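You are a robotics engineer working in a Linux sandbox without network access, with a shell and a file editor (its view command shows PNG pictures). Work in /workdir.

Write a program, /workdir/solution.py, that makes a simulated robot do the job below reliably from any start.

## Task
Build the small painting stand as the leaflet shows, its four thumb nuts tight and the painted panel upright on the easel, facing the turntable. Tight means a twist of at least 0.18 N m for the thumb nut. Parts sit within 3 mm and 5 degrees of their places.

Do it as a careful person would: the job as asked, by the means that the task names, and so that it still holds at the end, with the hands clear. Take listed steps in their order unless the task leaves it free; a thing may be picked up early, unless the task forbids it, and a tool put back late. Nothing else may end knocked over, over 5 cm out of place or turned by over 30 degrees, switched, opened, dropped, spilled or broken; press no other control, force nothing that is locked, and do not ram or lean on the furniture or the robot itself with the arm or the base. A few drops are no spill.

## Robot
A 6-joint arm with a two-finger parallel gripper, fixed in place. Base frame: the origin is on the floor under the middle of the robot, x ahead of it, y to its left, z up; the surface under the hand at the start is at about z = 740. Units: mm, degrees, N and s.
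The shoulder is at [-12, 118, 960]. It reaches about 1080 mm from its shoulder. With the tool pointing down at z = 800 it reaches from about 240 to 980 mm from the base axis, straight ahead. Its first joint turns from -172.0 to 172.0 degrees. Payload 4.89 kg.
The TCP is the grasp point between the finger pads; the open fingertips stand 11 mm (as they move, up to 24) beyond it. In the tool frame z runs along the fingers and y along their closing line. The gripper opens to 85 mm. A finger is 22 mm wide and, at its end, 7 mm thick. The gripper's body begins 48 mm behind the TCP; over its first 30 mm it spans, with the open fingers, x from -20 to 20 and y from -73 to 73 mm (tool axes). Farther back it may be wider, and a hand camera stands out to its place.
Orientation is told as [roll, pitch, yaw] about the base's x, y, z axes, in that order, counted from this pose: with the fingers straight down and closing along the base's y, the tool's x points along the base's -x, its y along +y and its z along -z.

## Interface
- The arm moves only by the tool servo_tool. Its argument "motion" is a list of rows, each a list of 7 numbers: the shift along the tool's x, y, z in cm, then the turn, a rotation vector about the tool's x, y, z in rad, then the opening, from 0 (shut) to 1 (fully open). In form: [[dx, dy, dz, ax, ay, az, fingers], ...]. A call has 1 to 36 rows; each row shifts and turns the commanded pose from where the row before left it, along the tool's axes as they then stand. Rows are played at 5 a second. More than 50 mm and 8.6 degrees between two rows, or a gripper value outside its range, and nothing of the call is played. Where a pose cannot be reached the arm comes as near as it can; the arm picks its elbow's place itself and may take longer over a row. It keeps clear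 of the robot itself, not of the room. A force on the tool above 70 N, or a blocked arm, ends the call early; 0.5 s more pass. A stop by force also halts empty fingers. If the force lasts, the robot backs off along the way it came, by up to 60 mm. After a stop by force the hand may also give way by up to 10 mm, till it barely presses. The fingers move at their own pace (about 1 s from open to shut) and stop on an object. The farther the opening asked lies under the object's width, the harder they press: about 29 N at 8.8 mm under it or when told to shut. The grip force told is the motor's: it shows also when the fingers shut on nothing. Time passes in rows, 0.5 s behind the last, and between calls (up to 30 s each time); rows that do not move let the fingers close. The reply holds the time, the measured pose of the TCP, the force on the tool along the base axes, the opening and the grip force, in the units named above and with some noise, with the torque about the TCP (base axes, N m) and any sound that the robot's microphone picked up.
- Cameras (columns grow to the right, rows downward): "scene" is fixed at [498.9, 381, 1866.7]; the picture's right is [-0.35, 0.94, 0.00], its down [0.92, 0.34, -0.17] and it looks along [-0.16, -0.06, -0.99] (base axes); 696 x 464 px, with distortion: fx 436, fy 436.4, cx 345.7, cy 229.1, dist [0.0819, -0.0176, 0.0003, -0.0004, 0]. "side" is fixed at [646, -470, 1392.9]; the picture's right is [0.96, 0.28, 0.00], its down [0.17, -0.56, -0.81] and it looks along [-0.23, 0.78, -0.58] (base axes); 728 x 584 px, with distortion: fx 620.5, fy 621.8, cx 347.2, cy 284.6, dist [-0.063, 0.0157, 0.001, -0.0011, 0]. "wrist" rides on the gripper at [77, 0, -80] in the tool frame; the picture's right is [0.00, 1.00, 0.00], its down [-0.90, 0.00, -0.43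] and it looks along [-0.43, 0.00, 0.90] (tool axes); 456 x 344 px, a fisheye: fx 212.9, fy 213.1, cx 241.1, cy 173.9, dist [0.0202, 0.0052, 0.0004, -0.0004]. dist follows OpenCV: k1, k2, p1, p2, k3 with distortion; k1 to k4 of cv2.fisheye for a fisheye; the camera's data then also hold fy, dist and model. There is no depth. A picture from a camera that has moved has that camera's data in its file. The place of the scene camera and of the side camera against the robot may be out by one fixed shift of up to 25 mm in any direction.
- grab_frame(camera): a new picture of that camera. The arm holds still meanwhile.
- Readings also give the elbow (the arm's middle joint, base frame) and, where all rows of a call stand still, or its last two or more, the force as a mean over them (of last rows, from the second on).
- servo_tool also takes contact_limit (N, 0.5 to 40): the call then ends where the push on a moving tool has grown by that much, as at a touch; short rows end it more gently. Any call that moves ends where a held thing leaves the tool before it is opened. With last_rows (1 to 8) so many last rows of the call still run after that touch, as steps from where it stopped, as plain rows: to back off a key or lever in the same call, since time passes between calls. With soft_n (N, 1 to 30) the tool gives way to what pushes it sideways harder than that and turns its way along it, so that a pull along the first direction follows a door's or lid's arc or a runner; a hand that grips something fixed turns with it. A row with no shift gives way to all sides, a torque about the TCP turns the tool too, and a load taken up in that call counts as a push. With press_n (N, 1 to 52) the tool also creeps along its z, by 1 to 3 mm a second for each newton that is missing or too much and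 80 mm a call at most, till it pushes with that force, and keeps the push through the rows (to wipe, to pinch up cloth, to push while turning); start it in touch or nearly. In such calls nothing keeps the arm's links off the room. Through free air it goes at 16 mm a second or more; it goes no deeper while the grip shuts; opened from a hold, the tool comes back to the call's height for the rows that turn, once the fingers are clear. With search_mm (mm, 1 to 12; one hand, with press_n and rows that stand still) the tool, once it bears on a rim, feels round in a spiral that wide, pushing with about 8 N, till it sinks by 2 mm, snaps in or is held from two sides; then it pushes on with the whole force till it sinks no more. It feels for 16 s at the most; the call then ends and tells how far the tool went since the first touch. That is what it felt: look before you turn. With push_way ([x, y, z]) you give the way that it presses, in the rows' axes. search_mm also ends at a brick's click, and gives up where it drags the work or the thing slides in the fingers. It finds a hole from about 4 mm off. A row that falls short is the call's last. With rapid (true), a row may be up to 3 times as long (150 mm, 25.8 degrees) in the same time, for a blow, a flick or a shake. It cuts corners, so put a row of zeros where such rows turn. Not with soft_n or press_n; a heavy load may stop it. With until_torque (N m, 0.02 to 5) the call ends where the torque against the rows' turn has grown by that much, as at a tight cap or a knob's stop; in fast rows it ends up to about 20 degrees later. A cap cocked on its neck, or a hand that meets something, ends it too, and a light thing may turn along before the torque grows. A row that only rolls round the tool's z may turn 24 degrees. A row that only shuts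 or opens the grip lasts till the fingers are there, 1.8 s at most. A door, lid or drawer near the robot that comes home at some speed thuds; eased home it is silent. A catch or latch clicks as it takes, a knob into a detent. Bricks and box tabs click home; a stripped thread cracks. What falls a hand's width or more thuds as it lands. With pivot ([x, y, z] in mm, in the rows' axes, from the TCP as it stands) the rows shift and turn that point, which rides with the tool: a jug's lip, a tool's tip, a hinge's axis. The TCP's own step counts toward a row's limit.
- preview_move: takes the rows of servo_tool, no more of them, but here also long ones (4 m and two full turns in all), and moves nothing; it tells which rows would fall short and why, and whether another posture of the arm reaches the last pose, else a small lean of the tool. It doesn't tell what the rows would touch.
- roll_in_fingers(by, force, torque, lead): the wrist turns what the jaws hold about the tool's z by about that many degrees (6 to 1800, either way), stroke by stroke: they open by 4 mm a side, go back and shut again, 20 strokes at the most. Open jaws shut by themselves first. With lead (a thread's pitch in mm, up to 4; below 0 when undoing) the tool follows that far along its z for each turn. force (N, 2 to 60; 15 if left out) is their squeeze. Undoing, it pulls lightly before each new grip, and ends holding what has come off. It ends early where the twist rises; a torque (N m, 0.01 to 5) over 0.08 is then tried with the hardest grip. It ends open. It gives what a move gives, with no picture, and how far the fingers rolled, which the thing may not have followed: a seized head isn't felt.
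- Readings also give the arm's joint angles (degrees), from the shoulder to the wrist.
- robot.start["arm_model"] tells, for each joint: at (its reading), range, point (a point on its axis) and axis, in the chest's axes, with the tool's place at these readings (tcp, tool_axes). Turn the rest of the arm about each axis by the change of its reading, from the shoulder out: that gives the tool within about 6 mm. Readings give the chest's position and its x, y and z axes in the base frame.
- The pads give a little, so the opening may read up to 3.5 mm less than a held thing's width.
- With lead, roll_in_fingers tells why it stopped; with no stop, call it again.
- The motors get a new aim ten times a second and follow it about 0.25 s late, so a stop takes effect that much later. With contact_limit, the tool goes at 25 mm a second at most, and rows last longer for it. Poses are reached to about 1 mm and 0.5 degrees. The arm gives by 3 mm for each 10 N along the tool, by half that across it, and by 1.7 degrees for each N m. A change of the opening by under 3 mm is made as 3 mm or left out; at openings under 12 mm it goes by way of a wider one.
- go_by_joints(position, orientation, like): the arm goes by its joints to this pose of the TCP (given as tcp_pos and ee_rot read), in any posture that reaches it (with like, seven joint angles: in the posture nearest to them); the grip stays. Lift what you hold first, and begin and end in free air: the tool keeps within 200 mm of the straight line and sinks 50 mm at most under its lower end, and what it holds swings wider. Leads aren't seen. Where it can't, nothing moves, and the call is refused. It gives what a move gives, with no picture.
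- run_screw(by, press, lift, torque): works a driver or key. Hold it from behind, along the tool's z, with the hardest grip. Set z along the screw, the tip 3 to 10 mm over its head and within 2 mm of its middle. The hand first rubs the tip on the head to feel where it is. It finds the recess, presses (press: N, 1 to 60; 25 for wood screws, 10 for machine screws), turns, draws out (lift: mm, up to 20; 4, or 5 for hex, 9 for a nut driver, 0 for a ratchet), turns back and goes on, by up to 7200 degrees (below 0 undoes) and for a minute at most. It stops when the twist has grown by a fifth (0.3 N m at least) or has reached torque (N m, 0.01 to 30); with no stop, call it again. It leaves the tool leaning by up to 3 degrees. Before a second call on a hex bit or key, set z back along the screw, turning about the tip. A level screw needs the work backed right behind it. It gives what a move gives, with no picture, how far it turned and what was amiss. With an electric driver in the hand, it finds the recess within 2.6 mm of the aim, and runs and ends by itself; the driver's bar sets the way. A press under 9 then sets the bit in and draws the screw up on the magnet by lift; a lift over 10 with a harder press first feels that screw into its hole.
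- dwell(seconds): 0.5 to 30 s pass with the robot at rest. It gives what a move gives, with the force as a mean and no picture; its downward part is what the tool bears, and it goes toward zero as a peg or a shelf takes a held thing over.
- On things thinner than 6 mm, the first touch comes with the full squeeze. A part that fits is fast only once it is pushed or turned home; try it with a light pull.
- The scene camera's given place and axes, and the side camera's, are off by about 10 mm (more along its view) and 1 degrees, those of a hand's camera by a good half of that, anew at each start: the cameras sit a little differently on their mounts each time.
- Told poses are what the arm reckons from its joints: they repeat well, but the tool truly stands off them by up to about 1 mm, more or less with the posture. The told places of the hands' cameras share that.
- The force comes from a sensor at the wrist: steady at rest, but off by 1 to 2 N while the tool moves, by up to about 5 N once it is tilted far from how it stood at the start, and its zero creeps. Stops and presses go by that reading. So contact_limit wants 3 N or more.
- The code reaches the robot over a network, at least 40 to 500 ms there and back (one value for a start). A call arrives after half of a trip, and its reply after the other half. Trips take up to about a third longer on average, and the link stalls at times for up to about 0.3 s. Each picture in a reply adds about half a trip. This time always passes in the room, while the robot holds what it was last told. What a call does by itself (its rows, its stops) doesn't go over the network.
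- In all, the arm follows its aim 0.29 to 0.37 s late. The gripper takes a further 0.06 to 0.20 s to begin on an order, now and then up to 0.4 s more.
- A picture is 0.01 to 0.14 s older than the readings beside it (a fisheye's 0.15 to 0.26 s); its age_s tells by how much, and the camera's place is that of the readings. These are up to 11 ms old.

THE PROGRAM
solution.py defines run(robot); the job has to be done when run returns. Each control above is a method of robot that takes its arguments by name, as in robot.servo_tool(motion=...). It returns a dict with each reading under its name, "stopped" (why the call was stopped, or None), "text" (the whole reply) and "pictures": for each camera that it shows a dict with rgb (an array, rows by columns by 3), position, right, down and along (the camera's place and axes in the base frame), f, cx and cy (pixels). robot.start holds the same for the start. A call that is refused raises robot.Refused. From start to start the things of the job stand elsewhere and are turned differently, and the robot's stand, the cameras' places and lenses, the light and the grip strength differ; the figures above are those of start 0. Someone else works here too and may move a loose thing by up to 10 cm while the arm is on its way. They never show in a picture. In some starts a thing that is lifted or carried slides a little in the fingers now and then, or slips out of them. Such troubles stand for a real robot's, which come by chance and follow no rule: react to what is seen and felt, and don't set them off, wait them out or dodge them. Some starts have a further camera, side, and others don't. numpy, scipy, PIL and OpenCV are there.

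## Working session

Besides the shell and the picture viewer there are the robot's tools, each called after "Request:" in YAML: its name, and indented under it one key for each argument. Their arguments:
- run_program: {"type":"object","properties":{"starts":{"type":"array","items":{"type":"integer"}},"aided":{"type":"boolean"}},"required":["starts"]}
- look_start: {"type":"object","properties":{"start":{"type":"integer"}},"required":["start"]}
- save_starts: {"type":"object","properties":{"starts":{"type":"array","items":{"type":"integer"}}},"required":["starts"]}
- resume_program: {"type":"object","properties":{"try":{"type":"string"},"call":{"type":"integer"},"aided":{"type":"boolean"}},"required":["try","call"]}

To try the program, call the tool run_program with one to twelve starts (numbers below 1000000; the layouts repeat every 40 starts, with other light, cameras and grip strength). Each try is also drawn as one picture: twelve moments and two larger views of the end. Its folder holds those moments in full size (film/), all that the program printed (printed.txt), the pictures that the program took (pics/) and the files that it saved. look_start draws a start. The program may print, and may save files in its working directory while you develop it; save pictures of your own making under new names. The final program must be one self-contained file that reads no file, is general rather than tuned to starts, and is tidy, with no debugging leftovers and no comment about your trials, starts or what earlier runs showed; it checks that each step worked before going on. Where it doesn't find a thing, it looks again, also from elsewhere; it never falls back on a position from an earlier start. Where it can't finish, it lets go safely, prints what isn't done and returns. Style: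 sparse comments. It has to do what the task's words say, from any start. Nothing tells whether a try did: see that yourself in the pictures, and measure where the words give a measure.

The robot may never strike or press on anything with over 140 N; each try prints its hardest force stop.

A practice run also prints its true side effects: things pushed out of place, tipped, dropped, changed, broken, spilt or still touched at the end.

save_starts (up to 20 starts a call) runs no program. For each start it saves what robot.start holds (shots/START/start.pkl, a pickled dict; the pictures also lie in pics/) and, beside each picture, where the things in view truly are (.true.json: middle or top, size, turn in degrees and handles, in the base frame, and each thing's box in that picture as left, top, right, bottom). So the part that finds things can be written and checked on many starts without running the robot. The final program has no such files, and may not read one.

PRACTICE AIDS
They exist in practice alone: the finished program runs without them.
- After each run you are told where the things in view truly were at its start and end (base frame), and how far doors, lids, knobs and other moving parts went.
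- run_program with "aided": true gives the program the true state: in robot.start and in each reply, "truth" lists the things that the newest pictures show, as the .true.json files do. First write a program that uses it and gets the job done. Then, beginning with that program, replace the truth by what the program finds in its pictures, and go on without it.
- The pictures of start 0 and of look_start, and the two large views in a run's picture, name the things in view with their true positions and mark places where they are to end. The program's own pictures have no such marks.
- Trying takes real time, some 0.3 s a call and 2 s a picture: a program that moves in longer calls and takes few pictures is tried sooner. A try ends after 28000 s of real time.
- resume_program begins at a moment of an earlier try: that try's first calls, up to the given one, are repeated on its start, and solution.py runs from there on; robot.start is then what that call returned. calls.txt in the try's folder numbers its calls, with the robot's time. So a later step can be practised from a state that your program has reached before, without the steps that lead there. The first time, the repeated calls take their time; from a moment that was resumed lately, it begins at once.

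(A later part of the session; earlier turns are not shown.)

```bash
cd /workdir && cat src/a_geom.py src/a_zdebug.py src/b_parts.py src/c_hand.py
```

```text
"""Builds the small painting stand: finds each part with the hand camera, fits it and checks it."""
import collections
import contextlib
import functools
import itertools

import cv2
import numpy as np
from scipy.spatial.transform import Rotation

cv2.setNumThreads(1)
X, Y, Z = np.eye(3)
SAME = np.eye(4)


# ---------------------------------------------------------------- geometry

def unit(v):
    return v / (np.linalg.norm(v, axis=-1, keepdims=True) + 1e-12)


def turn(axis, degrees):
    return cv2.Rodrigues(np.asarray(axis, float) * np.radians(degrees))[0]


def pose(p=(0, 0, 0), R=None):
    T = SAME.copy()
    T[:3, 3] = p
    if R is not None:
        T[:3, :3] = R
    return T


def level(x, y, z, yaw=0.0):
    return pose((x, y, z), turn(Z, yaw))


def inv(T):
    return pose(-T[:3, :3].T @ T[:3, 3], T[:3, :3].T)


def apply(T, P):
    return np.asarray(P, float) @ T[..., :3, :3].swapaxes(-1, -2) + (T[:, None, :3, 3] if T.ndim > 2 else T[:3, 3])


def shifted(T, d):
    return pose(T[:3, 3] + d, T[:3, :3])


def from_twist(v):
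    return pose(v[:3], turn(v[3:6], 1))


def to_twist(T):
    return np.r_[T[:3, 3], Rotation.from_matrix(T[:3, :3]).as_rotvec(degrees=True)]


def rigid(T):
    """The pose without the rounding errors that would grow from update to update."""
    return from_twist(to_twist(T))


def between(A, B, s):
    return A @ from_twist(to_twist(inv(A) @ B) * s)


def angle(a, b):
    return np.degrees(np.arccos(np.clip(unit(a) @ unit(b), -1, 1)))


def wrap(degrees):
    return (degrees + 180) % 360 - 180


def heading(v):
    return np.degrees(np.arctan2(v[1], v[0]))


def aligning(a, b):
    """The smallest rotation that takes direction a to direction b."""
    axis = np.cross(a, b)
    if np.linalg.norm(axis) < 1e-6:
        axis = np.cross(a, X if abs(a[0]) < 0.9 else Y)
    return turn(unit(axis), angle(a, b))


def levelled(T):
    return pose(T[:3, 3], aligning(T[:3, 2], Z) @ T[:3, :3])


def rectangle(x, y, hx, hy):
    return [(x - hx, y - hy), (x + hx, y - hy), (x + hx, y + hy), (x - hx, y + hy)]


def arc(x, y, r, start=0, end=360):
    count = int(abs(end - start) / 360 * max(16, 2 * r)) + 1
    a = np.radians(np.linspace(start, end, count, endpoint=abs(end - start) < 360))
    return list(zip(x + r * np.cos(a), y + r * np.sin(a)))


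def rounded(hx, hy, r):
    return (arc(hx - r, hy - r, r, 0, 90) + arc(r - hx, hy - r, r, 90, 180)
            + arc(r - hx, r - hy, r, 180, 270) + arc(hx - r, r - hy, r, 270, 360))


def ray_span(origins, rays, low, high):
    """Where rays enter and leave a box, as fractions of their length."""
    safe = np.where(np.abs(rays) < 1e-9, 1e-9, rays)
    a, b = (low - origins) / safe, (high - origins) / safe
    enter, leave = np.moveaxis(np.minimum(a, b), -1, 0), np.moveaxis(np.maximum(a, b), -1, 0)
    return functools.reduce(np.maximum, enter, 0), functools.reduce(np.minimum, leave, 1)


# ---------------------------------------------------------------- solids

class Section:
    """Signed distance to a flat outline with holes."""

    def __init__(self, loops):
        outline = np.array(loops[0], float)
        self.cell = max(0.25, np.ptp(outline, axis=0).max() / 600)
        self.low, self.high = outline.min(0) - 12, outline.max(0) + 12
        mask = np.zeros(((self.high - self.low) / self.cell).astype(int)[::-1] + 2, np.uint8)
        cv2.fillPoly(mask, [np.round((np.array(l) - self.low) / self.cell).astype(np.int32) for l in loops], 1)
        self.grid = self.cell * (cv2.distanceTransform(1 - mask, cv2.DIST_L2, 5)
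                                 - cv2.distanceTransform(mask, cv2.DIST_L2, 5) + mask)

    def distance(self, q):
        near = np.clip(q, self.low, self.high)
        i = np.round((near - self.low) / self.cell).astype(int)
        return self.grid[i[..., 1], i[..., 0]] + np.linalg.norm(q - near, axis=-1)


class Solid:
    """Edges carry a point, a tangent and the normals of the two faces that meet there."""
    round = False
    face_edges = False

    def finish(self, P, T, A, B):
        self.P, self.T, self.A, self.B = (np.vstack(v) for v in (P, T, A, B))
        self.low, self.high = self.P.min(0) - 0.2, self.P.max(0) + 0.2
        self.middle = (self.low + self.high) / 2
        self.radius = np.linalg.norm(self.P - self.middle, axis=1).max()

    def edges(self, eye, outline=False):
        """Edge points facing the eye, their tangents and the way out of the solid."""
        a, b = (((eye - self.P) * N).sum(1) > 0 for N in (self.A, self.B))
        keep = a & self.main if self.face_edges and not outline else a != b
        return self.P[keep], self.T[keep], np.where(a[:, None], self.B, self.A)[keep]

    def far_edge(self, P):
        """The edge across the side face from a flat plate's top edge; the two are easily mistaken."""
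        return P - 2 * (P @ self.axes[2] - self.mid)[:, None] * self.axes[2] if self.face_edges else P

    def hides(self, P, eye):
        rays = eye - P
        start, end = ray_span(P, rays, self.low, self.high)
        hit = end > start
        if not hit.any():
            return hit
        s = start[hit, None] + (end - start)[hit, None] * np.arange(0.02, 1, 0.04)
        hit[hit] = (self.distance(P[hit, None] + s[..., None] * rays[hit, None]) < -0.4).any(1)
        return hit


class Plate(Solid):
    """An outline with holes, drawn out from w0 to w1; axes names where its u, v and w point."""

    def __init__(self, loops, w0, w1, axes=(X, Y, Z), face_edges=False, step=2.5):
        self.section, self.axes = Section(loops), np.array(axes)
        self.mid, self.half, self.face_edges = (w0 + w1) / 2, (w1 - w0) / 2, face_edges
        P, T, A, B, main = [], [], [], [], []

        def add(points, t, a, b, on_face):
            for store, v in zip((P, T, A, B), (points, t, a, b)):
                store.append(np.broadcast_to(v, points.shape) @ self.axes)
            main.extend([on_face] * len(points))

        for k, loop in enumerate(loops):
            loop = np.array(loop, float)
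            if (cv2.contourArea(loop.astype(np.float32), True) > 0) != (k == 0):
                loop = loop[::-1]
            loop = np.c_[loop, np.zeros(len(loop))]
            sides = np.roll(loop, -1, 0) - loop
            normals = np.cross(unit(sides), Z)
            for i, (p, side) in enumerate(zip(loop, sides)):
                count = max(1, round(np.linalg.norm(side) / step))
                line = p + side * (np.arange(count)[:, None] + 0.5) / count
                add(line + w1 * Z, unit(side), Z, normals[i], True)
                add(line + w0 * Z, unit(side), -Z, normals[i], True)
                if np.cross(normals[i - 1], normals[i])[2] > 0.5:
                    across = np.linspace(w0, w1, max(7, int((w1 - w0) / step)))[1:-1, None]
                    add(p + across * Z, Z, normals[i - 1], normals[i], False)
        self.main = np.array(main)
        self.finish(P, T, A, B)

    def distance(self, P):
        q = P @ self.axes.T
        a, b = self.section.distance(q[..., :2]), np.abs(q[..., 2] - self.mid) - self.half
        return np.minimum(np.maximum(a, b), 0) + np.hypot(np.maximum(a, 0), np.maximum(b, 0))


class Turned(Solid):
    """A profile of (radius, height) points, counter-clockwise, turned about z."""
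    round = True

    def __init__(self, profile):
        self.section = Section([[(r or -9, z) for r, z in profile]])
        self.profile = np.array(profile, float)
        sides = unit(np.roll(self.profile, -1, 0) - self.profile)
        self.normals = np.c_[sides[:, 1], -sides[:, 0]]
        P, T, A, B = [], [], [], []
        for (r, z), n, m in zip(self.profile, np.roll(self.normals, 1, 0), self.normals):
            if r > 0 and n[0] * m[1] - n[1] * m[0] > 0.1:
                out = np.array([(x, y, 0) for x, y in arc(0, 0, 3 * r)]) / (3 * r)
                out = out[::1 if r < 14 else 2]
                P.append(r * out + z * Z)
                T.append(np.cross(Z, out))
                A.append(n[0] * out + n[1] * Z)
                B.append(m[0] * out + m[1] * Z)
        self.finish(P, T, A, B)

    def edges(self, eye, outline=False):
        found = [super().edges(eye)]
        reach, way = np.hypot(*eye[:2]) + 1e-9, np.arctan2(eye[1], eye[0])
        for p, q, n in zip(self.profile, np.roll(self.profile, -1, 0), self.normals):
            cos = (p[0] * n[0] - (eye[2] - p[1]) * n[1]) / (reach * n[0]) if n[0] > 0.3 else 1
            if abs(cos) < 1:
                count = max(1, int(np.linalg.norm(q - p) / 2))
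                line = p + (q - p) * (np.arange(count)[:, None] + 0.5) / count
                for a in way + np.arccos(cos) * np.array([1, -1]):
                    frame = np.array([(np.cos(a), np.sin(a), 0), Z])
                    found.append([line @ frame] + [np.tile(v @ frame, (count, 1)) for v in (unit(q - p), n)])
        return [np.vstack(v) for v in zip(*found)]

    def distance(self, P):
        return self.section.distance(np.stack([np.hypot(P[..., 0], P[..., 1]), P[..., 2]], -1))


def block(hx, hy, z0, z1, x=0, y=0):
    return Plate([rectangle(x, y, hx, hy)], z0, z1, face_edges=True, step=5)
import time  #D
np.set_printoptions(suppress=True, precision=1, linewidth=200)  #D
CLOCK = [0.0, 0]  #D
def P6(T): return np.r_[T[:3, 3], Rotation.from_matrix(T[:3, :3]).as_euler('xyz', degrees=True)].round(1)  #D
def show(v):  #D
    if hasattr(v, 'matches'): return f'<{P6(v.pose)} d{v.change.round(1)} e{v.edge:.2f} c{v.colour:.2f} s{v.score:.2f} n{v.count}>'  #D
    if isinstance(v, np.ndarray) and v.shape == (4, 4): return str(P6(v))  #D
    return f'{v:.2f}' if isinstance(v, float) else ' '.join(str(v).split())  #D
def note(*a):  #D
    with open('log.txt', 'a') as f: f.write(f'{CLOCK[1]:3d} {CLOCK[0]:5.0f} ' + ' '.join(' '.join(show(v).split()) for v in a) + '\n')  #D
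def said(r): return ' '.join(l for l in r['text'].split('\n') if not l.startswith(('time','tcp_','ee_','wrist_','gripper_','finger_','joint','elbow','chest','mean f')))[:330]  #D
import pickle  #D
CK = [0]  #D
def save(b, what):  #D
    m = b.arm.mount; note('STEP', CK[0], what, 'cpu', time.process_time())  #D
    pickle.dump(dict(things=[(t.kind, t.pose, [k for k, s in enumerate(STEPS) if s is t.seat]) for t in b.room.things], table=b.room.table, spots=b.room.spots, mount=(m.offsets, m.fix, m.doubt, m.gain), aim=b.arm.aim, opening=b.arm.opening, call=CLOCK[1]), open(f'ck{CK[0]}.pkl', 'wb')); CK[0] += 1  #D
class Spy:  #D
    def __init__(s, r): s.r = r; s.start = r.start; s.Refused = r.Refused  #D
    def __getattr__(s, n):  #D
        def f(**k):  #D
            o = getattr(s.r, n)(**k); CLOCK[1] += 1; CLOCK[0] = o.get('time', CLOCK[0])  #D
            if 'sound' in o.get('text', '') or 'heard' in o.get('text', ''): note('SOUND', said(o))  #D
            return o  #D
        return f  #D


# ---------------------------------------------------------------- the kit
# The stand's frame lies on top of the base plate, with its front towards -y.

CORNERS = [(sx * 70, sy * 90) for sx in (1, -1) for sy in (1, -1)]
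DECK_TOP, RING_TOP = 34, 40
THREAD, STUD = 6, 13  # how far the thread and the stud stand above a nut's seat
NUT_SEATS = [(x, y, RING_TOP if x > 0 else DECK_TOP) for x, y in CORNERS]
CHEEK_Y, EASEL_LEAN = 62.0, 12.0

RIB_OUTLINE = [(-72, 0), (-60, 0), (-60, -3.5), (-58.5, -5), (-31.5, -5), (-30, -3.5), (-30, 0), (30, 0),
               (30, -3.5), (31.5, -5), (58.5, -5), (60, -3.5), (60, 0), (72, 0), (72, 26), (-72, 26)]
CHEEK_OUTLINE = [(-40, 0), (-17, 0), (-17, -11), (-16, -12), (22, -12), (23, -11), (23, 0), (40, 0), (40, 48),
                 (34, 48), (32.2, 46), (32.2, 38), (25.6, 38), (25.6, 46), (23.8, 48), (21, 48), (21, 120),
                 (15.6, 120), (13.8, 118), (13.8, 110), (7.2, 110), (7.2, 118), (5.4, 120), (0, 120), (-24.2, 10),
                 (-29.5, 10), (-30.7, 24), (-33.9, 27), (-40, 24)]
BAR_OUTLINE = [(-62, 0), (-53.5, 0), (-51.3, 4), (-51.3, 10), (-44.7, 10), (-44.7, 4), (-42.5, 0), (42.5, 0),
               (44.7, 4), (44.7, 10), (51.3, 10), (51.3, 4), (53.5, 0), (62, 0), (62, 22), (-62, 22)]
RING_OUTLINE = ([(-16, -102), (15, -102), (15, -66), (18, -63), (22, -62)] + arc(46, -40, 32, -132, 132)
                + [(20, -18), (15, -14), (15, 13), (19, 16)] + arc(40, 40, 26, -128, 128)
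                + [(19, 63), (15, 67), (15, 102), (-16, 102)])

SHAPES = {
    'base': Plate([rounded(85, 105, 6)] + [rectangle(x, y / 2, 3.3, 15.5) for x, y in CORNERS],
                  -8, 0, face_edges=True),
    'deck': Plate([rounded(85, 105, 6), arc(0, -58, 6.4)] + [arc(x, y, 4.6) for x, y in CORNERS]
                  + [rectangle(s * 26, 2, 14, 18) for s in (1, -1)]
                  + [rectangle(s * 48, 65, 3.3, 20.5) for s in (1, -1)], -8, 0, face_edges=True),
    'ring': Plate([RING_OUTLINE, arc(0, 90, 4.6), arc(0, -90, 4.6), arc(46, -40, 21.5), arc(40, 40, 15.4)],
                  -6, 0, face_edges=True),
    'rib': Plate([RIB_OUTLINE], -3, 3, (Y, Z, X)),
    'cheek': Plate([CHEEK_OUTLINE], -3, 3, (Y, Z, X)),
    'bar': Plate([BAR_OUTLINE], -3, 3, (X, Z, -Y)),
    'panel': Plate([rectangle(0, 89, 63.5, 89)], -2, 2, (X, Z, -Y)),
    'nut': Turned([(4, 0), (9, 0), (9, 4), (12.9, 4), (12.9, 16), (4, 16)]),
    'cup': Turned([(0, 0), (18, 0), (21, 4), (21, 26), (24.9, 26), (24.9, 52), (0, 52)]),
    'dish': Turned([(0, 0), (13, 0), (15, 2), (15, 6), (25.5, 6), (25.5, 19), (0, 19)]),
    'turntable': Turned([(0, 0), (4.8, 0), (6, 1.2), (6, 8), (27, 8), (27, 20), (0, 20)]),
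    'stud': Turned([(0, -DECK_TOP), (4, -DECK_TOP), (4, STUD), (0, STUD)]),
    'rack': Plate([rectangle(0, 0, 78, 152)] + [rectangle(0, y, 62.5, 3.3) for y in (42, 82)], -18, 0,
                  face_edges=True, step=4),
    'board': Plate([rectangle(0, 0, 43, 162)], -12, 0, face_edges=True, step=4),
    'deck rest': Plate([[(-75, -82), (75, -82), (75, -70), (-65, -70), (-65, 68), (75, 68), (75, 82), (-75, 82)]],
                       -22, -9, step=20),
    'ring rest': Plate([[(-36, -82), (48, -82), (48, -64), (-25, -64), (-25, 68), (48, 68), (48, 82), (-36, 82)]],
                       -20, -11, step=20),
    'leaflet': Plate([rectangle(0, 151.5, 220, 151.5)], -1, 1, (X, Z, -Y), step=8),
    'wall': Plate([rectangle(0, 50, 900, 50)], 0, 900, step=200),
}


# ---------------------------------------------------------------- the robot's own body

DOWN = np.diag([-1.0, 1.0, -1.0])
CAMERA = pose((77, 0, -80), turn(Z, 90) @ turn(X, -25.5))
FULL_OPEN, WRIST = 85.0, 58.0
MAST = (24, 31, 42, 75, 90, 105, 130), (-45, -18, -15, -13, -7, -2, 6)  # how far the upper arm may lean back


def tip_reach(opening):
    return np.interp(opening, (0, 10, 25, 40, 54, 70, 85), (24.1, 24.3, 23.9, 22.6, 20.4, 16.4, 10.9))


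def finger_boxes(opening):
    """The fingers and the palm as (low, high) boxes in the tool frame."""
    w, tip, spread = opening / 2, tip_reach(opening), opening / FULL_OPEN
    joint, knuckle = w + 23 + 8 * spread, 62 + 7 * spread
    side = [(8.5, w, w + 7.5, tip - 3, tip), (11, w, w + 7.5, tip - 8, tip - 3),
            (11, w, w + 13.5, tip - 40, tip - 8), (17, w, joint, tip - 54, tip - 38)]
    for s in (0.25, 0.5, 0.75, 1):
        outer, z = joint + s * (knuckle - joint), tip - 46 - s * (42 + 14 * spread)
        side.append((19, max(0, w * (1 - s) - 8), outer, z - 10, z + 9))
    boxes = [((-x, y0, z0), (x, y1, z1)) for x, y0, y1, z0, z1 in side]
    boxes += [((-x, -y1, z0), (x, -y0, z1)) for x, y0, y1, z0, z1 in side]
    return np.array(boxes + [((-20, -50, -95), (20, 50, -48))], float)


def box_skin(low, high, step=6):
    axes = [np.linspace(a, b, int((b - a) / step) + 2) for a, b in zip(low, high)]
    P = np.stack(np.meshgrid(*axes), -1).reshape(-1, 3)
    return P[(np.isclose(P, low) | np.isclose(P, high)).any(1)]


HAND_BODY = np.vstack([box_skin((62, -21, -122), (104, 21, -73)), box_skin((35, -9, -135), (75, 9, -106)),
                       box_skin((-60, -25, -135), (-33, 25, -79)),
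                       [(x, y, z) for x, y in arc(0, 0, 39) for z in range(-85, -200, -10)]])
HAND_SKINS = {}


def hand_skin(opening):
    key = round(opening)
    if key not in HAND_SKINS:
        HAND_SKINS[key] = np.vstack([box_skin(*box) for box in finger_boxes(key)] + [HAND_BODY])
    return HAND_SKINS[key]


def tool_pose(tcp, yaw, lean=0.0):
    """The hand pointing down, its camera behind it as seen along yaw; lean swings the fingers forward."""
    return pose(tcp, turn(Z, yaw) @ turn(Y, -lean) @ DOWN)


class Linkage:
    """Joint angles and wrist places for a tool pose, in the posture that the arm starts in."""

    def __init__(self, start):
        model = start['arm_model']
        p = np.array(model['point'], float)
        side = np.array(model['axis'][1], float)
        self.foot = p[0] + start['chest position']
        self.upper, self.fore = (np.linalg.norm(d - (d @ side) * side) for d in (p[3] - p[1], p[4] - p[3]))
        self.offset, self.wrist_offset = (p[5] - p[0]) @ side, (p[5] - p[4]) @ side
        self.wrist = abs((p[6] - p[5]) @ model['axis'][5])
        self.hand = (np.array(model['tcp']) - p[5]) @ model['axis'][6]
        self.limits = np.array(model['range'], float)[[0, 1, 3, 4, 5, 6]]

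    def solve(self, T, margin=4):
        """Returns (joint angles, points along the wrist and forearm), or None where out of reach."""
        along = T[:3, 2]
        w3 = T[:3, 3] - self.hand * along - self.foot
        radius = np.hypot(*w3[:2])
        if radius < self.offset + 60:
            return None
        q1 = heading(w3) - np.degrees(np.arcsin(self.offset / radius))
        out, side = turn(Z, q1).T[:2]
        q5 = angle(side, along)
        axis = unit(np.cross(along, side))
        w2 = w3 - self.wrist * axis
        r, h = w2 @ out, w2[2]
        cos = (r * r + h * h - self.upper ** 2 - self.fore ** 2) / (2 * self.upper * self.fore)
        if not -1 < cos < np.cos(np.radians(14)) or not 22 < q5 < 158:
            return None
        q3 = np.arccos(cos)
        q2 = np.arctan2(r, h) - np.arctan2(self.fore * np.sin(q3), self.upper + self.fore * np.cos(q3))
        q4 = q2 + q3 + np.arctan2(axis[2], axis @ out)
        q6 = np.arctan2(np.cross(axis, -T[:3, 0]) @ along, axis @ -T[:3, 0])
        q = np.r_[q1, np.degrees([q2, q3, q4]), q5, np.degrees(q6)]
        if (q < self.limits[:, 0] + margin).any() or (q > self.limits[:, 1] - margin).any():
            return None
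        if q[2] > 156 or q[1] < np.interp(q1, *MAST):
            return None
        w1 = w2 - self.wrist_offset * side
        elbow = self.upper * (np.sin(q2) * out + np.cos(q2) * Z)
        links = [w3, w3 - 30 * along, w2, w2 - 30 * axis, (w1 + w2) / 2, w1, w1 - 30 * side]
        return q, self.foot + np.array(links + [w1 + (elbow - w1) * s for s in (0.2, 0.4, 0.6)])
```

```bash
cd /workdir && cat src/d_vision.py src/e_scan.py src/f_room.py
```

```text
# ---------------------------------------------------------------- pictures

WOOD = np.array([215.0, 195.0, 155.0])
COLOURS = {'base': 'steel', 'deck': 'pale', 'ring': 'pale', 'rib': 'metal', 'cheek': 'metal', 'bar': 'blue',
           'panel': 'paint', 'nut': 'dark', 'turntable': 'dark', 'cup': 'red', 'dish': 'yellow', 'rack': 'brown',
           'board': 'brown', 'leaflet': 'pale'}
FAINT = ('cheek', 'panel')  # their colours hardly stand out from what is behind them


def ramp(value, low, high):
    return np.clip((value - low) / (high - low), 0, 1)


def wood_gain(rgb):
    """Per-channel gain that brings the table top to its usual colour, or None if little of it shows."""
    r, g, b = rgb[::2, ::2].reshape(-1, 3).T.astype(float) + 1
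    wood = (g / r > 0.84) & (g / r < 1.01) & (b / g > 0.6) & (b / g < 0.93) & (g > 90) & (r < 254)
    return WOOD / np.median(np.c_[r, g, b][wood], axis=0) if wood.sum() > 600 else None


def colour_maps(rgb, gain):
    """How well each pixel fits each of the kit's colours, from 0 to 1."""
    r, g, b = np.moveaxis(cv2.GaussianBlur(rgb.astype(np.float32), (0, 0), 0.6) * gain + 4, -1, 0)
    burnt = ramp(rgb.min(-1).astype(np.float32), 235, 250)
    top, cool = np.maximum(np.maximum(r, g), b), b / r
    grey = ramp(cool, 0.82, 0.96) * ramp(cool, 1.75, 1.5)
    maps = {'blue': ramp(b / np.maximum(r, g), 1.35, 1.8) * ramp(b, 45, 70),
            'red': ramp(r / g, 1.45, 1.9) * ramp(b / g, 0.6, 0.8),
            'yellow': ramp(g / b, 1.45, 1.9) * ramp(g / r, 0.7, 0.8) * ramp(g, 90, 130),
            'dark': ramp(top, 205, 150) * np.maximum(grey, ramp(top, 135, 95) * ramp(cool, 0.7, 0.88) * (cool < 1)),
            'steel': ramp(cool, 0.95, 1.1) * ramp(cool, 1.8, 1.55) * ramp(g, 205, 170) * ramp(g, 45, 65),
            'pale': np.maximum(grey * ramp(g, 145, 180), burnt),
            'metal': np.maximum(grey * ramp(g, 70, 100), burnt),
            'brown': ramp(g / r, 0.88, 0.84) * ramp(g / r, 0.55, 0.62) * ramp(b / g, 0.95, 0.88)}
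    maps['paint'] = np.maximum.reduce([maps['blue'], maps['yellow'], maps['pale']])
    maps['wood'] = ramp(cool, 0.92, 0.84) * ramp(g / r, 0.83, 0.87) * ramp(g / b, 1.6, 1.45) * ramp(g, 80, 110)
    return {name: m.astype(np.float32) for name, m in maps.items()}


def sample(image, uv):
    uv = uv.astype(np.float32)
    return cv2.remap(image, uv[..., 0], uv[..., 1], cv2.INTER_LINEAR, borderMode=cv2.BORDER_REPLICATE)


class Mount:
    """The hand camera's errors: its told place against the arm's readings, its seat on the hand, its colours."""

    def __init__(self):
        self.offsets, self.fix, self.doubt, self.gain = [], np.eye(4), 9.0, np.ones(3)


def camera_pose(picture):
    u, _, v = np.linalg.svd(np.array([picture[k] for k in ('right', 'down', 'along')], float).T)
    return pose(picture['position'], u @ v)


class View:
    """One picture of the hand's fisheye camera."""

    def __init__(self, picture, mount, opening):
        self.mount, self.fingers, self.rgb = mount, finger_boxes(opening), picture['rgb']
        self.told = shifted(camera_pose(picture), -np.median(mount.offsets, axis=0))
        self.tool = self.told @ inv(CAMERA)
        self.focal, self.centre = np.array([picture['f'], picture['fy']]), np.array([picture['cx'], picture['cy']])
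        self.bend = np.r_[np.array(picture['dist'], float)[::-1], 1]
        gain = wood_gain(self.rgb)
        if gain is not None:
            mount.gain = gain
        self.maps = colour_maps(self.rgb, mount.gain)
        self.light = cv2.GaussianBlur((self.rgb.astype(np.float32) / 255) ** 2.2, (0, 0), 0.5)

    @property
    def camera(self):
        return self.told @ self.mount.fix

    def project(self, P, camera=None):
        camera = self.camera if camera is None else camera
        x, y, z = np.tensordot(camera[:3, :3].T, P - camera[:3, 3], (1, -1))
        r = np.sqrt(x * x + y * y) + 1e-9
        t = np.arctan2(r, z)
        scale = t * np.polyval(self.bend, t * t) / r
        return np.stack([x * scale * self.focal[0] + self.centre[0], y * scale * self.focal[1] + self.centre[1]], -1)

    def ray(self, uv):
        m = (uv - self.centre) / self.focal
        r = t = np.linalg.norm(m, axis=-1, keepdims=True) + 1e-9
        for _ in range(6):
            t = r / np.polyval(self.bend, t * t)
        return np.concatenate([m / r * np.sin(t), np.cos(t)], -1) @ self.camera[:3, :3].T

    def shows(self, P, others=()):
        """Which points lie in the picture and aren't behind the fingers or the other (shape, pose) things."""
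        uv, eye = self.project(P), self.camera[:3, 3]
        height, width = self.rgb.shape[:2]
        seen = ((uv > 3).all(1) & (uv[:, 0] < width - 4) & (uv[:, 1] < height - 4)
                & (np.linalg.norm(uv - self.centre, axis=1) < 1.08 * self.focal[0]))
        if not seen.any():
            return seen
        local, lens = apply(inv(self.tool), P), apply(inv(self.tool), eye)
        behind = seen & (local[:, 0] - lens[0] < (20 - lens[0]) / (35 - lens[2]) * (local[:, 2] - lens[2]))
        if behind.any():
            low, high = self.fingers[:, 0] - self.mount.doubt, self.fingers[:, 1] + self.mount.doubt
            start, end = ray_span(local[behind, None], lens - local[behind, None], low, high)
            seen[behind] = ~(end > start).any(1)
        middle = P.mean(0)
        ray, spread = middle - eye, np.linalg.norm(P - middle, axis=1).max()
        for shape, T in others:
            offset = T[:3, :3] @ shape.middle + T[:3, 3] - eye
            offset -= ray * min(1, max(0, offset @ ray / (ray @ ray)))
            if offset @ offset < (spread + shape.radius) ** 2 and seen.any():
                seen[seen] = ~shape.hides(apply(inv(T), P[seen]), apply(inv(T), eye))
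        return seen

    def clear(self):
        """Where the picture shows the room and not the hand, at a quarter of its size."""
        height, width = self.rgb.shape[:2]
        uv = np.dstack(np.meshgrid(np.arange(0, width + 3, 4.0), np.arange(0, height + 3, 4.0)))
        P = self.camera[:3, 3] + 400 * self.ray(uv)
        return self.shows(P.reshape(-1, 3)).reshape(uv.shape[:2]).astype(np.float32)

    def match(self, kind, T, reach, others=()):
        """Looks across each visible edge of the model for the edge in the picture, up to reach pixels away."""
        shape, rough = SHAPES[kind], reach > 3
        P, along, out = shape.edges(apply(inv(T), self.camera[:3, 3]))
        seen = self.shows(apply(T, P), [(shape, T), *others])
        P, along, out = P[seen], along[seen], out[seen]
        if not len(P):
            return Matches(self, P, *np.zeros((2, 0, 2)), *np.zeros((3, 0)))
        uv, ahead, aside, below = self.project(apply(T, [P, P + 0.1 * along, P + 0.1 * out, shape.far_edge(P)]))
        t = unit(ahead - uv)
        n = t[:, ::-1] * (-1, 1)
        n *= np.where(((aside - uv) * n).sum(1) < 0, -1, 1)[:, None]
        s = np.arange(-reach - 3, reach + 3.1, 0.5)
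        line = uv[:, None] + s[:, None] * n[:, None]
        own = sample(self.maps[COLOURS[kind]], line)
        s = s[5:-5]
        step = (own[:, :-10] + own[:, 2:-8] + own[:, 3:-7] - own[:, 7:-3] - own[:, 8:-2] - own[:, 10:]) / 3
        if rough:
            strength = contrast = np.maximum(step, 0)
            rank = strength
        else:
            light = sum(sample(self.light, line + k * t[:, None]) for k in (-0.8, 0, 0.8))
            strength = np.linalg.norm(light[:, 6:-4] - light[:, 4:-6], axis=2)
            contrast = 2.5 * strength / (np.linalg.norm(light[:, 5:-5], axis=2) + 0.15)
            rank = np.sqrt(contrast) * (0.4 + np.clip(step, -0.3, 1))
            side_face = ((below - uv) * n).sum(1, keepdims=True)
            rank[(side_face > 1) & (s > np.maximum(0.55 * side_face, 1))] = 0
        peak = np.zeros_like(rank, bool)
        peak[:, 1:-1] = (strength[:, 1:-1] >= strength[:, 2:]) & (strength[:, 1:-1] > strength[:, :-2])
        k = np.argmax(peak * rank * np.exp(-0.5 * (s / (1.2 * reach)) ** 2), axis=1).clip(1, len(s) - 2)
        i = np.arange(len(k))
        a, b, c = strength[i, k - 1], strength[i, k], strength[i, k + 1]
        off = s[k] + 0.5 * np.clip(0.5 * (a - c) / np.minimum(a - 2 * b + c, -1e-6), -1, 1)
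        weight = (peak & (rank > 0))[i, k] * ramp(contrast[i, k], 0.12, 0.5)
        return Matches(self, P, uv + off[:, None] * n, n, weight, off, step[:, len(s) // 2])


class Matches:
    def __init__(self, view, P, uv, normal, weight, off, step):
        self.view, self.P, self.uv, self.normal = view, P, uv, normal
        self.weight, self.off, self.step = weight, off, step

    def errors(self, T, camera=None):
        return ((self.view.project(apply(T, self.P), camera) - self.uv) * self.normal).sum(-1)


def nudged(x):
    return x + 1e-3 * np.eye(len(x) + 1, len(x), -1)


def descend(errors, weight, x, sigma, scale):
    """A robust Gauss-Newton step from the errors at nudged(x); x is held towards zero with the spread sigma."""
    hold = 1 / np.maximum(np.asarray(sigma, float), 1e-3) ** 2
    J, step = (errors[1:] - errors[0]).T / 1e-3, np.zeros(len(x))
    for _ in range(4):
        w = weight / (1 + ((errors[0] + J @ step) / scale) ** 2) / max(0.6, 1.5 * scale) ** 2
        step = -np.linalg.solve(J.T @ (J * w[:, None]) + np.diag(hold), J.T @ (w * errors[0]) + hold * x)
    return x + step


def agreement(matches):
    """The share of the model's edges that the pictures bear out, by sharp edges and by colour."""
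    count = sum(len(m.P) for m in matches)
    if count < 8:
        return 0.0, 0.0
    return (sum((np.sqrt(m.weight) * ramp(np.abs(m.off), 1.3, 0.6)).sum() for m in matches) / count,
            sum(m.step.sum() for m in matches) / count)


class Fit:
    """Moves a model until its edges lie on those in the views; sigma is its freedom in the frame about."""

    def __init__(self, kind, T, views, sigma, reaches=(3, 2, 1.5), others=(), about=None):
        about = pose(apply(T, SHAPES[kind].middle)) if about is None else about
        rest, x = inv(about) @ T, np.zeros(6)

        def placed(v):
            return about @ from_twist(v) @ rest

        for reach in reaches if views else ():
            matches = [view.match(kind, placed(x), reach, others) for view in views]
            poses = np.array([placed(v) for v in nudged(x)])
            x = descend(np.hstack([m.errors(poses) for m in matches]), np.hstack([m.weight for m in matches]), x,
                        sigma, reach / 4)
        self.kind, self.pose, self.change = kind, placed(x), x
        self.matches = [view.match(kind, self.pose, 1.5, others) for view in views]
        self.count = sum(len(m.P) for m in self.matches)
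        self.edge, self.colour = agreement(self.matches)
        self.score = (self.edge + self.colour) / 2


def nearest(views, p, count):
    shown = [view for view in views if view.shows(p + 20 * np.r_[np.eye(3), -np.eye(3)]).any()]
    return sorted(shown, key=lambda view: np.linalg.norm(view.camera[:3, 3] - p))[:count]


def calibrate(mount, bodies, views):
    """Finds the camera's true place on the hand from level (kind, pose) bodies; returns their poses."""
    free = np.array([30, 30, 30, 0, 0, 10.0])

    def unpack(v):
        return from_twist(v[:6]), [T @ from_twist(v[6 * k + 6:6 * k + 12]) for k, (_, T) in enumerate(bodies)]

    def errors(v):
        fix, poses = unpack(v)
        return np.concatenate([m.errors(poses[k], m.view.told @ fix) for k, m in matches])

    x, sigma = np.zeros(6 + 6 * len(bodies)), np.r_[[8] * 3, [0.8] * 3, np.tile(free, len(bodies))]
    matches = []
    for k, (kind, T) in enumerate(bodies):
        for view in nearest(views, T[:3, 3], 11 if kind == 'base' else 8):
            fit = Fit(kind, T, [view], (15, 15, 15, 1.5, 1.5, 5), (12, 8, 5, 3, 2))
            if fit.edge > 0.6:
                matches.append((k, fit.matches[0]))
    for scale, reach in ((5, 0), (2, 0), (0.7, 0), (0.5, 2.5), (0.4, 1.5)):
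        if reach:
            mount.fix, poses = unpack(x)
            mount.doubt = 2.0
            matches = [(k, m.view.match(bodies[k][0], poses[k], reach)) for k, m in matches]
        x = descend(np.array([errors(v) for v in nudged(x)]), np.hstack([m.weight for _, m in matches]), x, sigma,
                    scale)
    mount.fix, poses = unpack(x)
    return poses, agreement([m for _, m in matches])[0]


# ---------------------------------------------------------------- searching the table

UPRIGHT, INVERTED, ON_SIDE = np.eye(3), turn(X, 180), turn(X, 90)
RESTS = {'rib': [UPRIGHT, turn(Y, 90), turn(Y, -90), INVERTED], 'cheek': [turn(Y, 90), turn(Y, -90)],
         'bar': [UPRIGHT, ON_SIDE, INVERTED], 'panel': [ON_SIDE, ON_SIDE.T], 'ring': [UPRIGHT, INVERTED],
         'leaflet': [turn(X, -30)]}
RESTS.update({kind: [UPRIGHT, ON_SIDE, INVERTED] for kind in ('nut', 'cup', 'dish', 'turntable')})


def resting(kind, R, x, y, floor):
    """The pose of a part turned by R, its middle over (x, y) and its lowest point on the floor."""
    shape = SHAPES[kind]
    middle = R @ shape.middle
    return pose((x - middle[0], y - middle[1], floor - (shape.P @ R[2]).min()), R)


class Chart:
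    """The views' colours, laid out on level planes round a centre."""

    def __init__(self, views, centre, reach, cell=2.0):
        self.views, self.cell, self.layers = views, cell, {}
        steps = np.arange(-reach, reach + 1, cell)
        self.grid = np.dstack(np.meshgrid(centre[0] + steps, centre[1] + steps))

    def layer(self, colour, z):
        if (colour, z) not in self.layers:
            P = np.dstack([self.grid, np.full(self.grid.shape[:2], z)])
            total = count = 0
            for view in self.views:
                uv = view.project(P)
                seen = sample(view.clear, uv / 4)
                total, count = total + seen * sample(view.maps[colour], uv), count + seen
            self.layers[colour, z] = total / np.maximum(count, 0.5), np.minimum(2 * count, 1)
        return self.layers[colour, z]

    def stencil(self, kind, T):
        """What the part covers as seen from above, and a band round that."""
        shape = SHAPES[kind]
        half = int((shape.radius + 14) / self.cell)
        steps = np.arange(-half, half + 1) * self.cell
        heights = apply(T, shape.P)[:, 2]
        P = np.stack(np.meshgrid(steps, steps, np.linspace(heights.min() + 1, heights.max() - 1, 7)), -1)
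        inside = (shape.distance(apply(inv(T), P)).min(-1) < 0.5).astype(np.uint8)
        away = cv2.distanceTransform(1 - inside, cv2.DIST_L2, 3) * self.cell
        return inside.astype(np.float32), ((away > 4) & (away < 13)).astype(np.float32)

    def peaks(self, kind, R, floor, count, stencils=None, height=None):
        """The places and turns where the part's outline suits the colours best, as (score, pose)."""
        shape, T = SHAPES[kind], resting(kind, R, 0, 0, floor)
        value, seen = self.layer(COLOURS[kind], round(height or apply(T, shape.middle)[2]))
        stencils = stencils or self.stencil(kind, T)
        half = len(stencils[0]) // 2
        turns = 1 if shape.round and abs(R[2, 2]) > 0.9 else int(np.clip(shape.radius / 2, 8, 36)) * 2
        best, best_yaw = np.zeros_like(value), np.zeros_like(value)
        for yaw in np.arange(turns) * 360 / turns:
            spin = cv2.getRotationMatrix2D((half, half), -yaw, 1)
            inside, band = (cv2.warpAffine(s, spin, s.shape) for s in stencils)
            kernel = inside / inside.sum() - band / band.sum()
            score = cv2.filter2D(value - 0.5 * seen, -1, kernel, borderType=cv2.BORDER_CONSTANT)
            best_yaw[score > best] = yaw
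            best = np.maximum(best, score)
        found = []
        for _ in range(count):
            row, column = np.unravel_index(np.argmax(best), best.shape)
            if best[row, column] < 0.18:
                break
            found.append((best[row, column], level(*self.grid[row, column], 0, best_yaw[row, column]) @ T))
            cv2.circle(best, (int(column), int(row)), int(max(16, shape.radius / 3) / self.cell), 0, -1)
        return found


# ---------------------------------------------------------------- what stands on the table

class Trouble(Exception):
    """A step didn't go as planned."""


class Thing:
    def __init__(self, kind, T):
        self.kind, self.shape, self.pose = kind, SHAPES[kind], T
        self.seat, self.tries, self.bad_grips = None, 0, []

    @property
    def middle(self):
        return apply(self.pose, self.shape.middle)


class Room:
    def __init__(self, table):
        self.table, self.things, self.spots = table, [], np.zeros((0, 3))

    def add(self, kind, T):
        self.things.append(Thing(kind, T))
        return self.things[-1]

    def all(self, *kinds):
        return [thing for thing in self.things if thing.kind in kinds]

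    def solids(self, *without):
        things = [thing for thing in self.things if thing not in without]
        return ([(thing.shape, thing.pose) for thing in things]
                + [(SHAPES['stud'], thing.pose @ pose(p)) for thing in things if thing.kind == 'base'
                   for p in NUT_SEATS])

    def floor(self, p, *without):
        """The height of what a small thing at p would stand on."""
        tops = [thing.pose[2, 3] for thing in self.all('base', 'deck', 'rack', 'board') if thing not in without
                and (np.abs(apply(inv(thing.pose), p)[:2]) < thing.shape.high[:2]).all()]
        return max(tops, default=self.table)


class Obstacles:
    def __init__(self, solids, table=-np.inf):
        self.solids, self.table = [(shape, inv(T)) for shape, T in solids], table
        corners = [apply(T, list(itertools.product(*zip(shape.low, shape.high)))) for shape, T in solids]
        self.low = np.array([c.min(0) for c in corners]).reshape(-1, 3)
        self.high = np.array([c.max(0) for c in corners]).reshape(-1, 3)

    def gap(self, P, limit=25.0):
        """The least distance of the points from any obstacle, up to limit."""
        gap = min(limit, P[:, 2].min() - self.table)
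        near = ((self.low < P.max(0) + limit) & (self.high > P.min(0) - limit)).all(1)
        for k in np.flatnonzero(near):
            shape, to_shape = self.solids[k]
            q, pad = apply(to_shape, P), max(gap, 0)
            q = q[((q > shape.low - pad) & (q < shape.high + pad)).all(1)]
            if len(q):
                gap = min(gap, shape.distance(q).min())
        return gap
```

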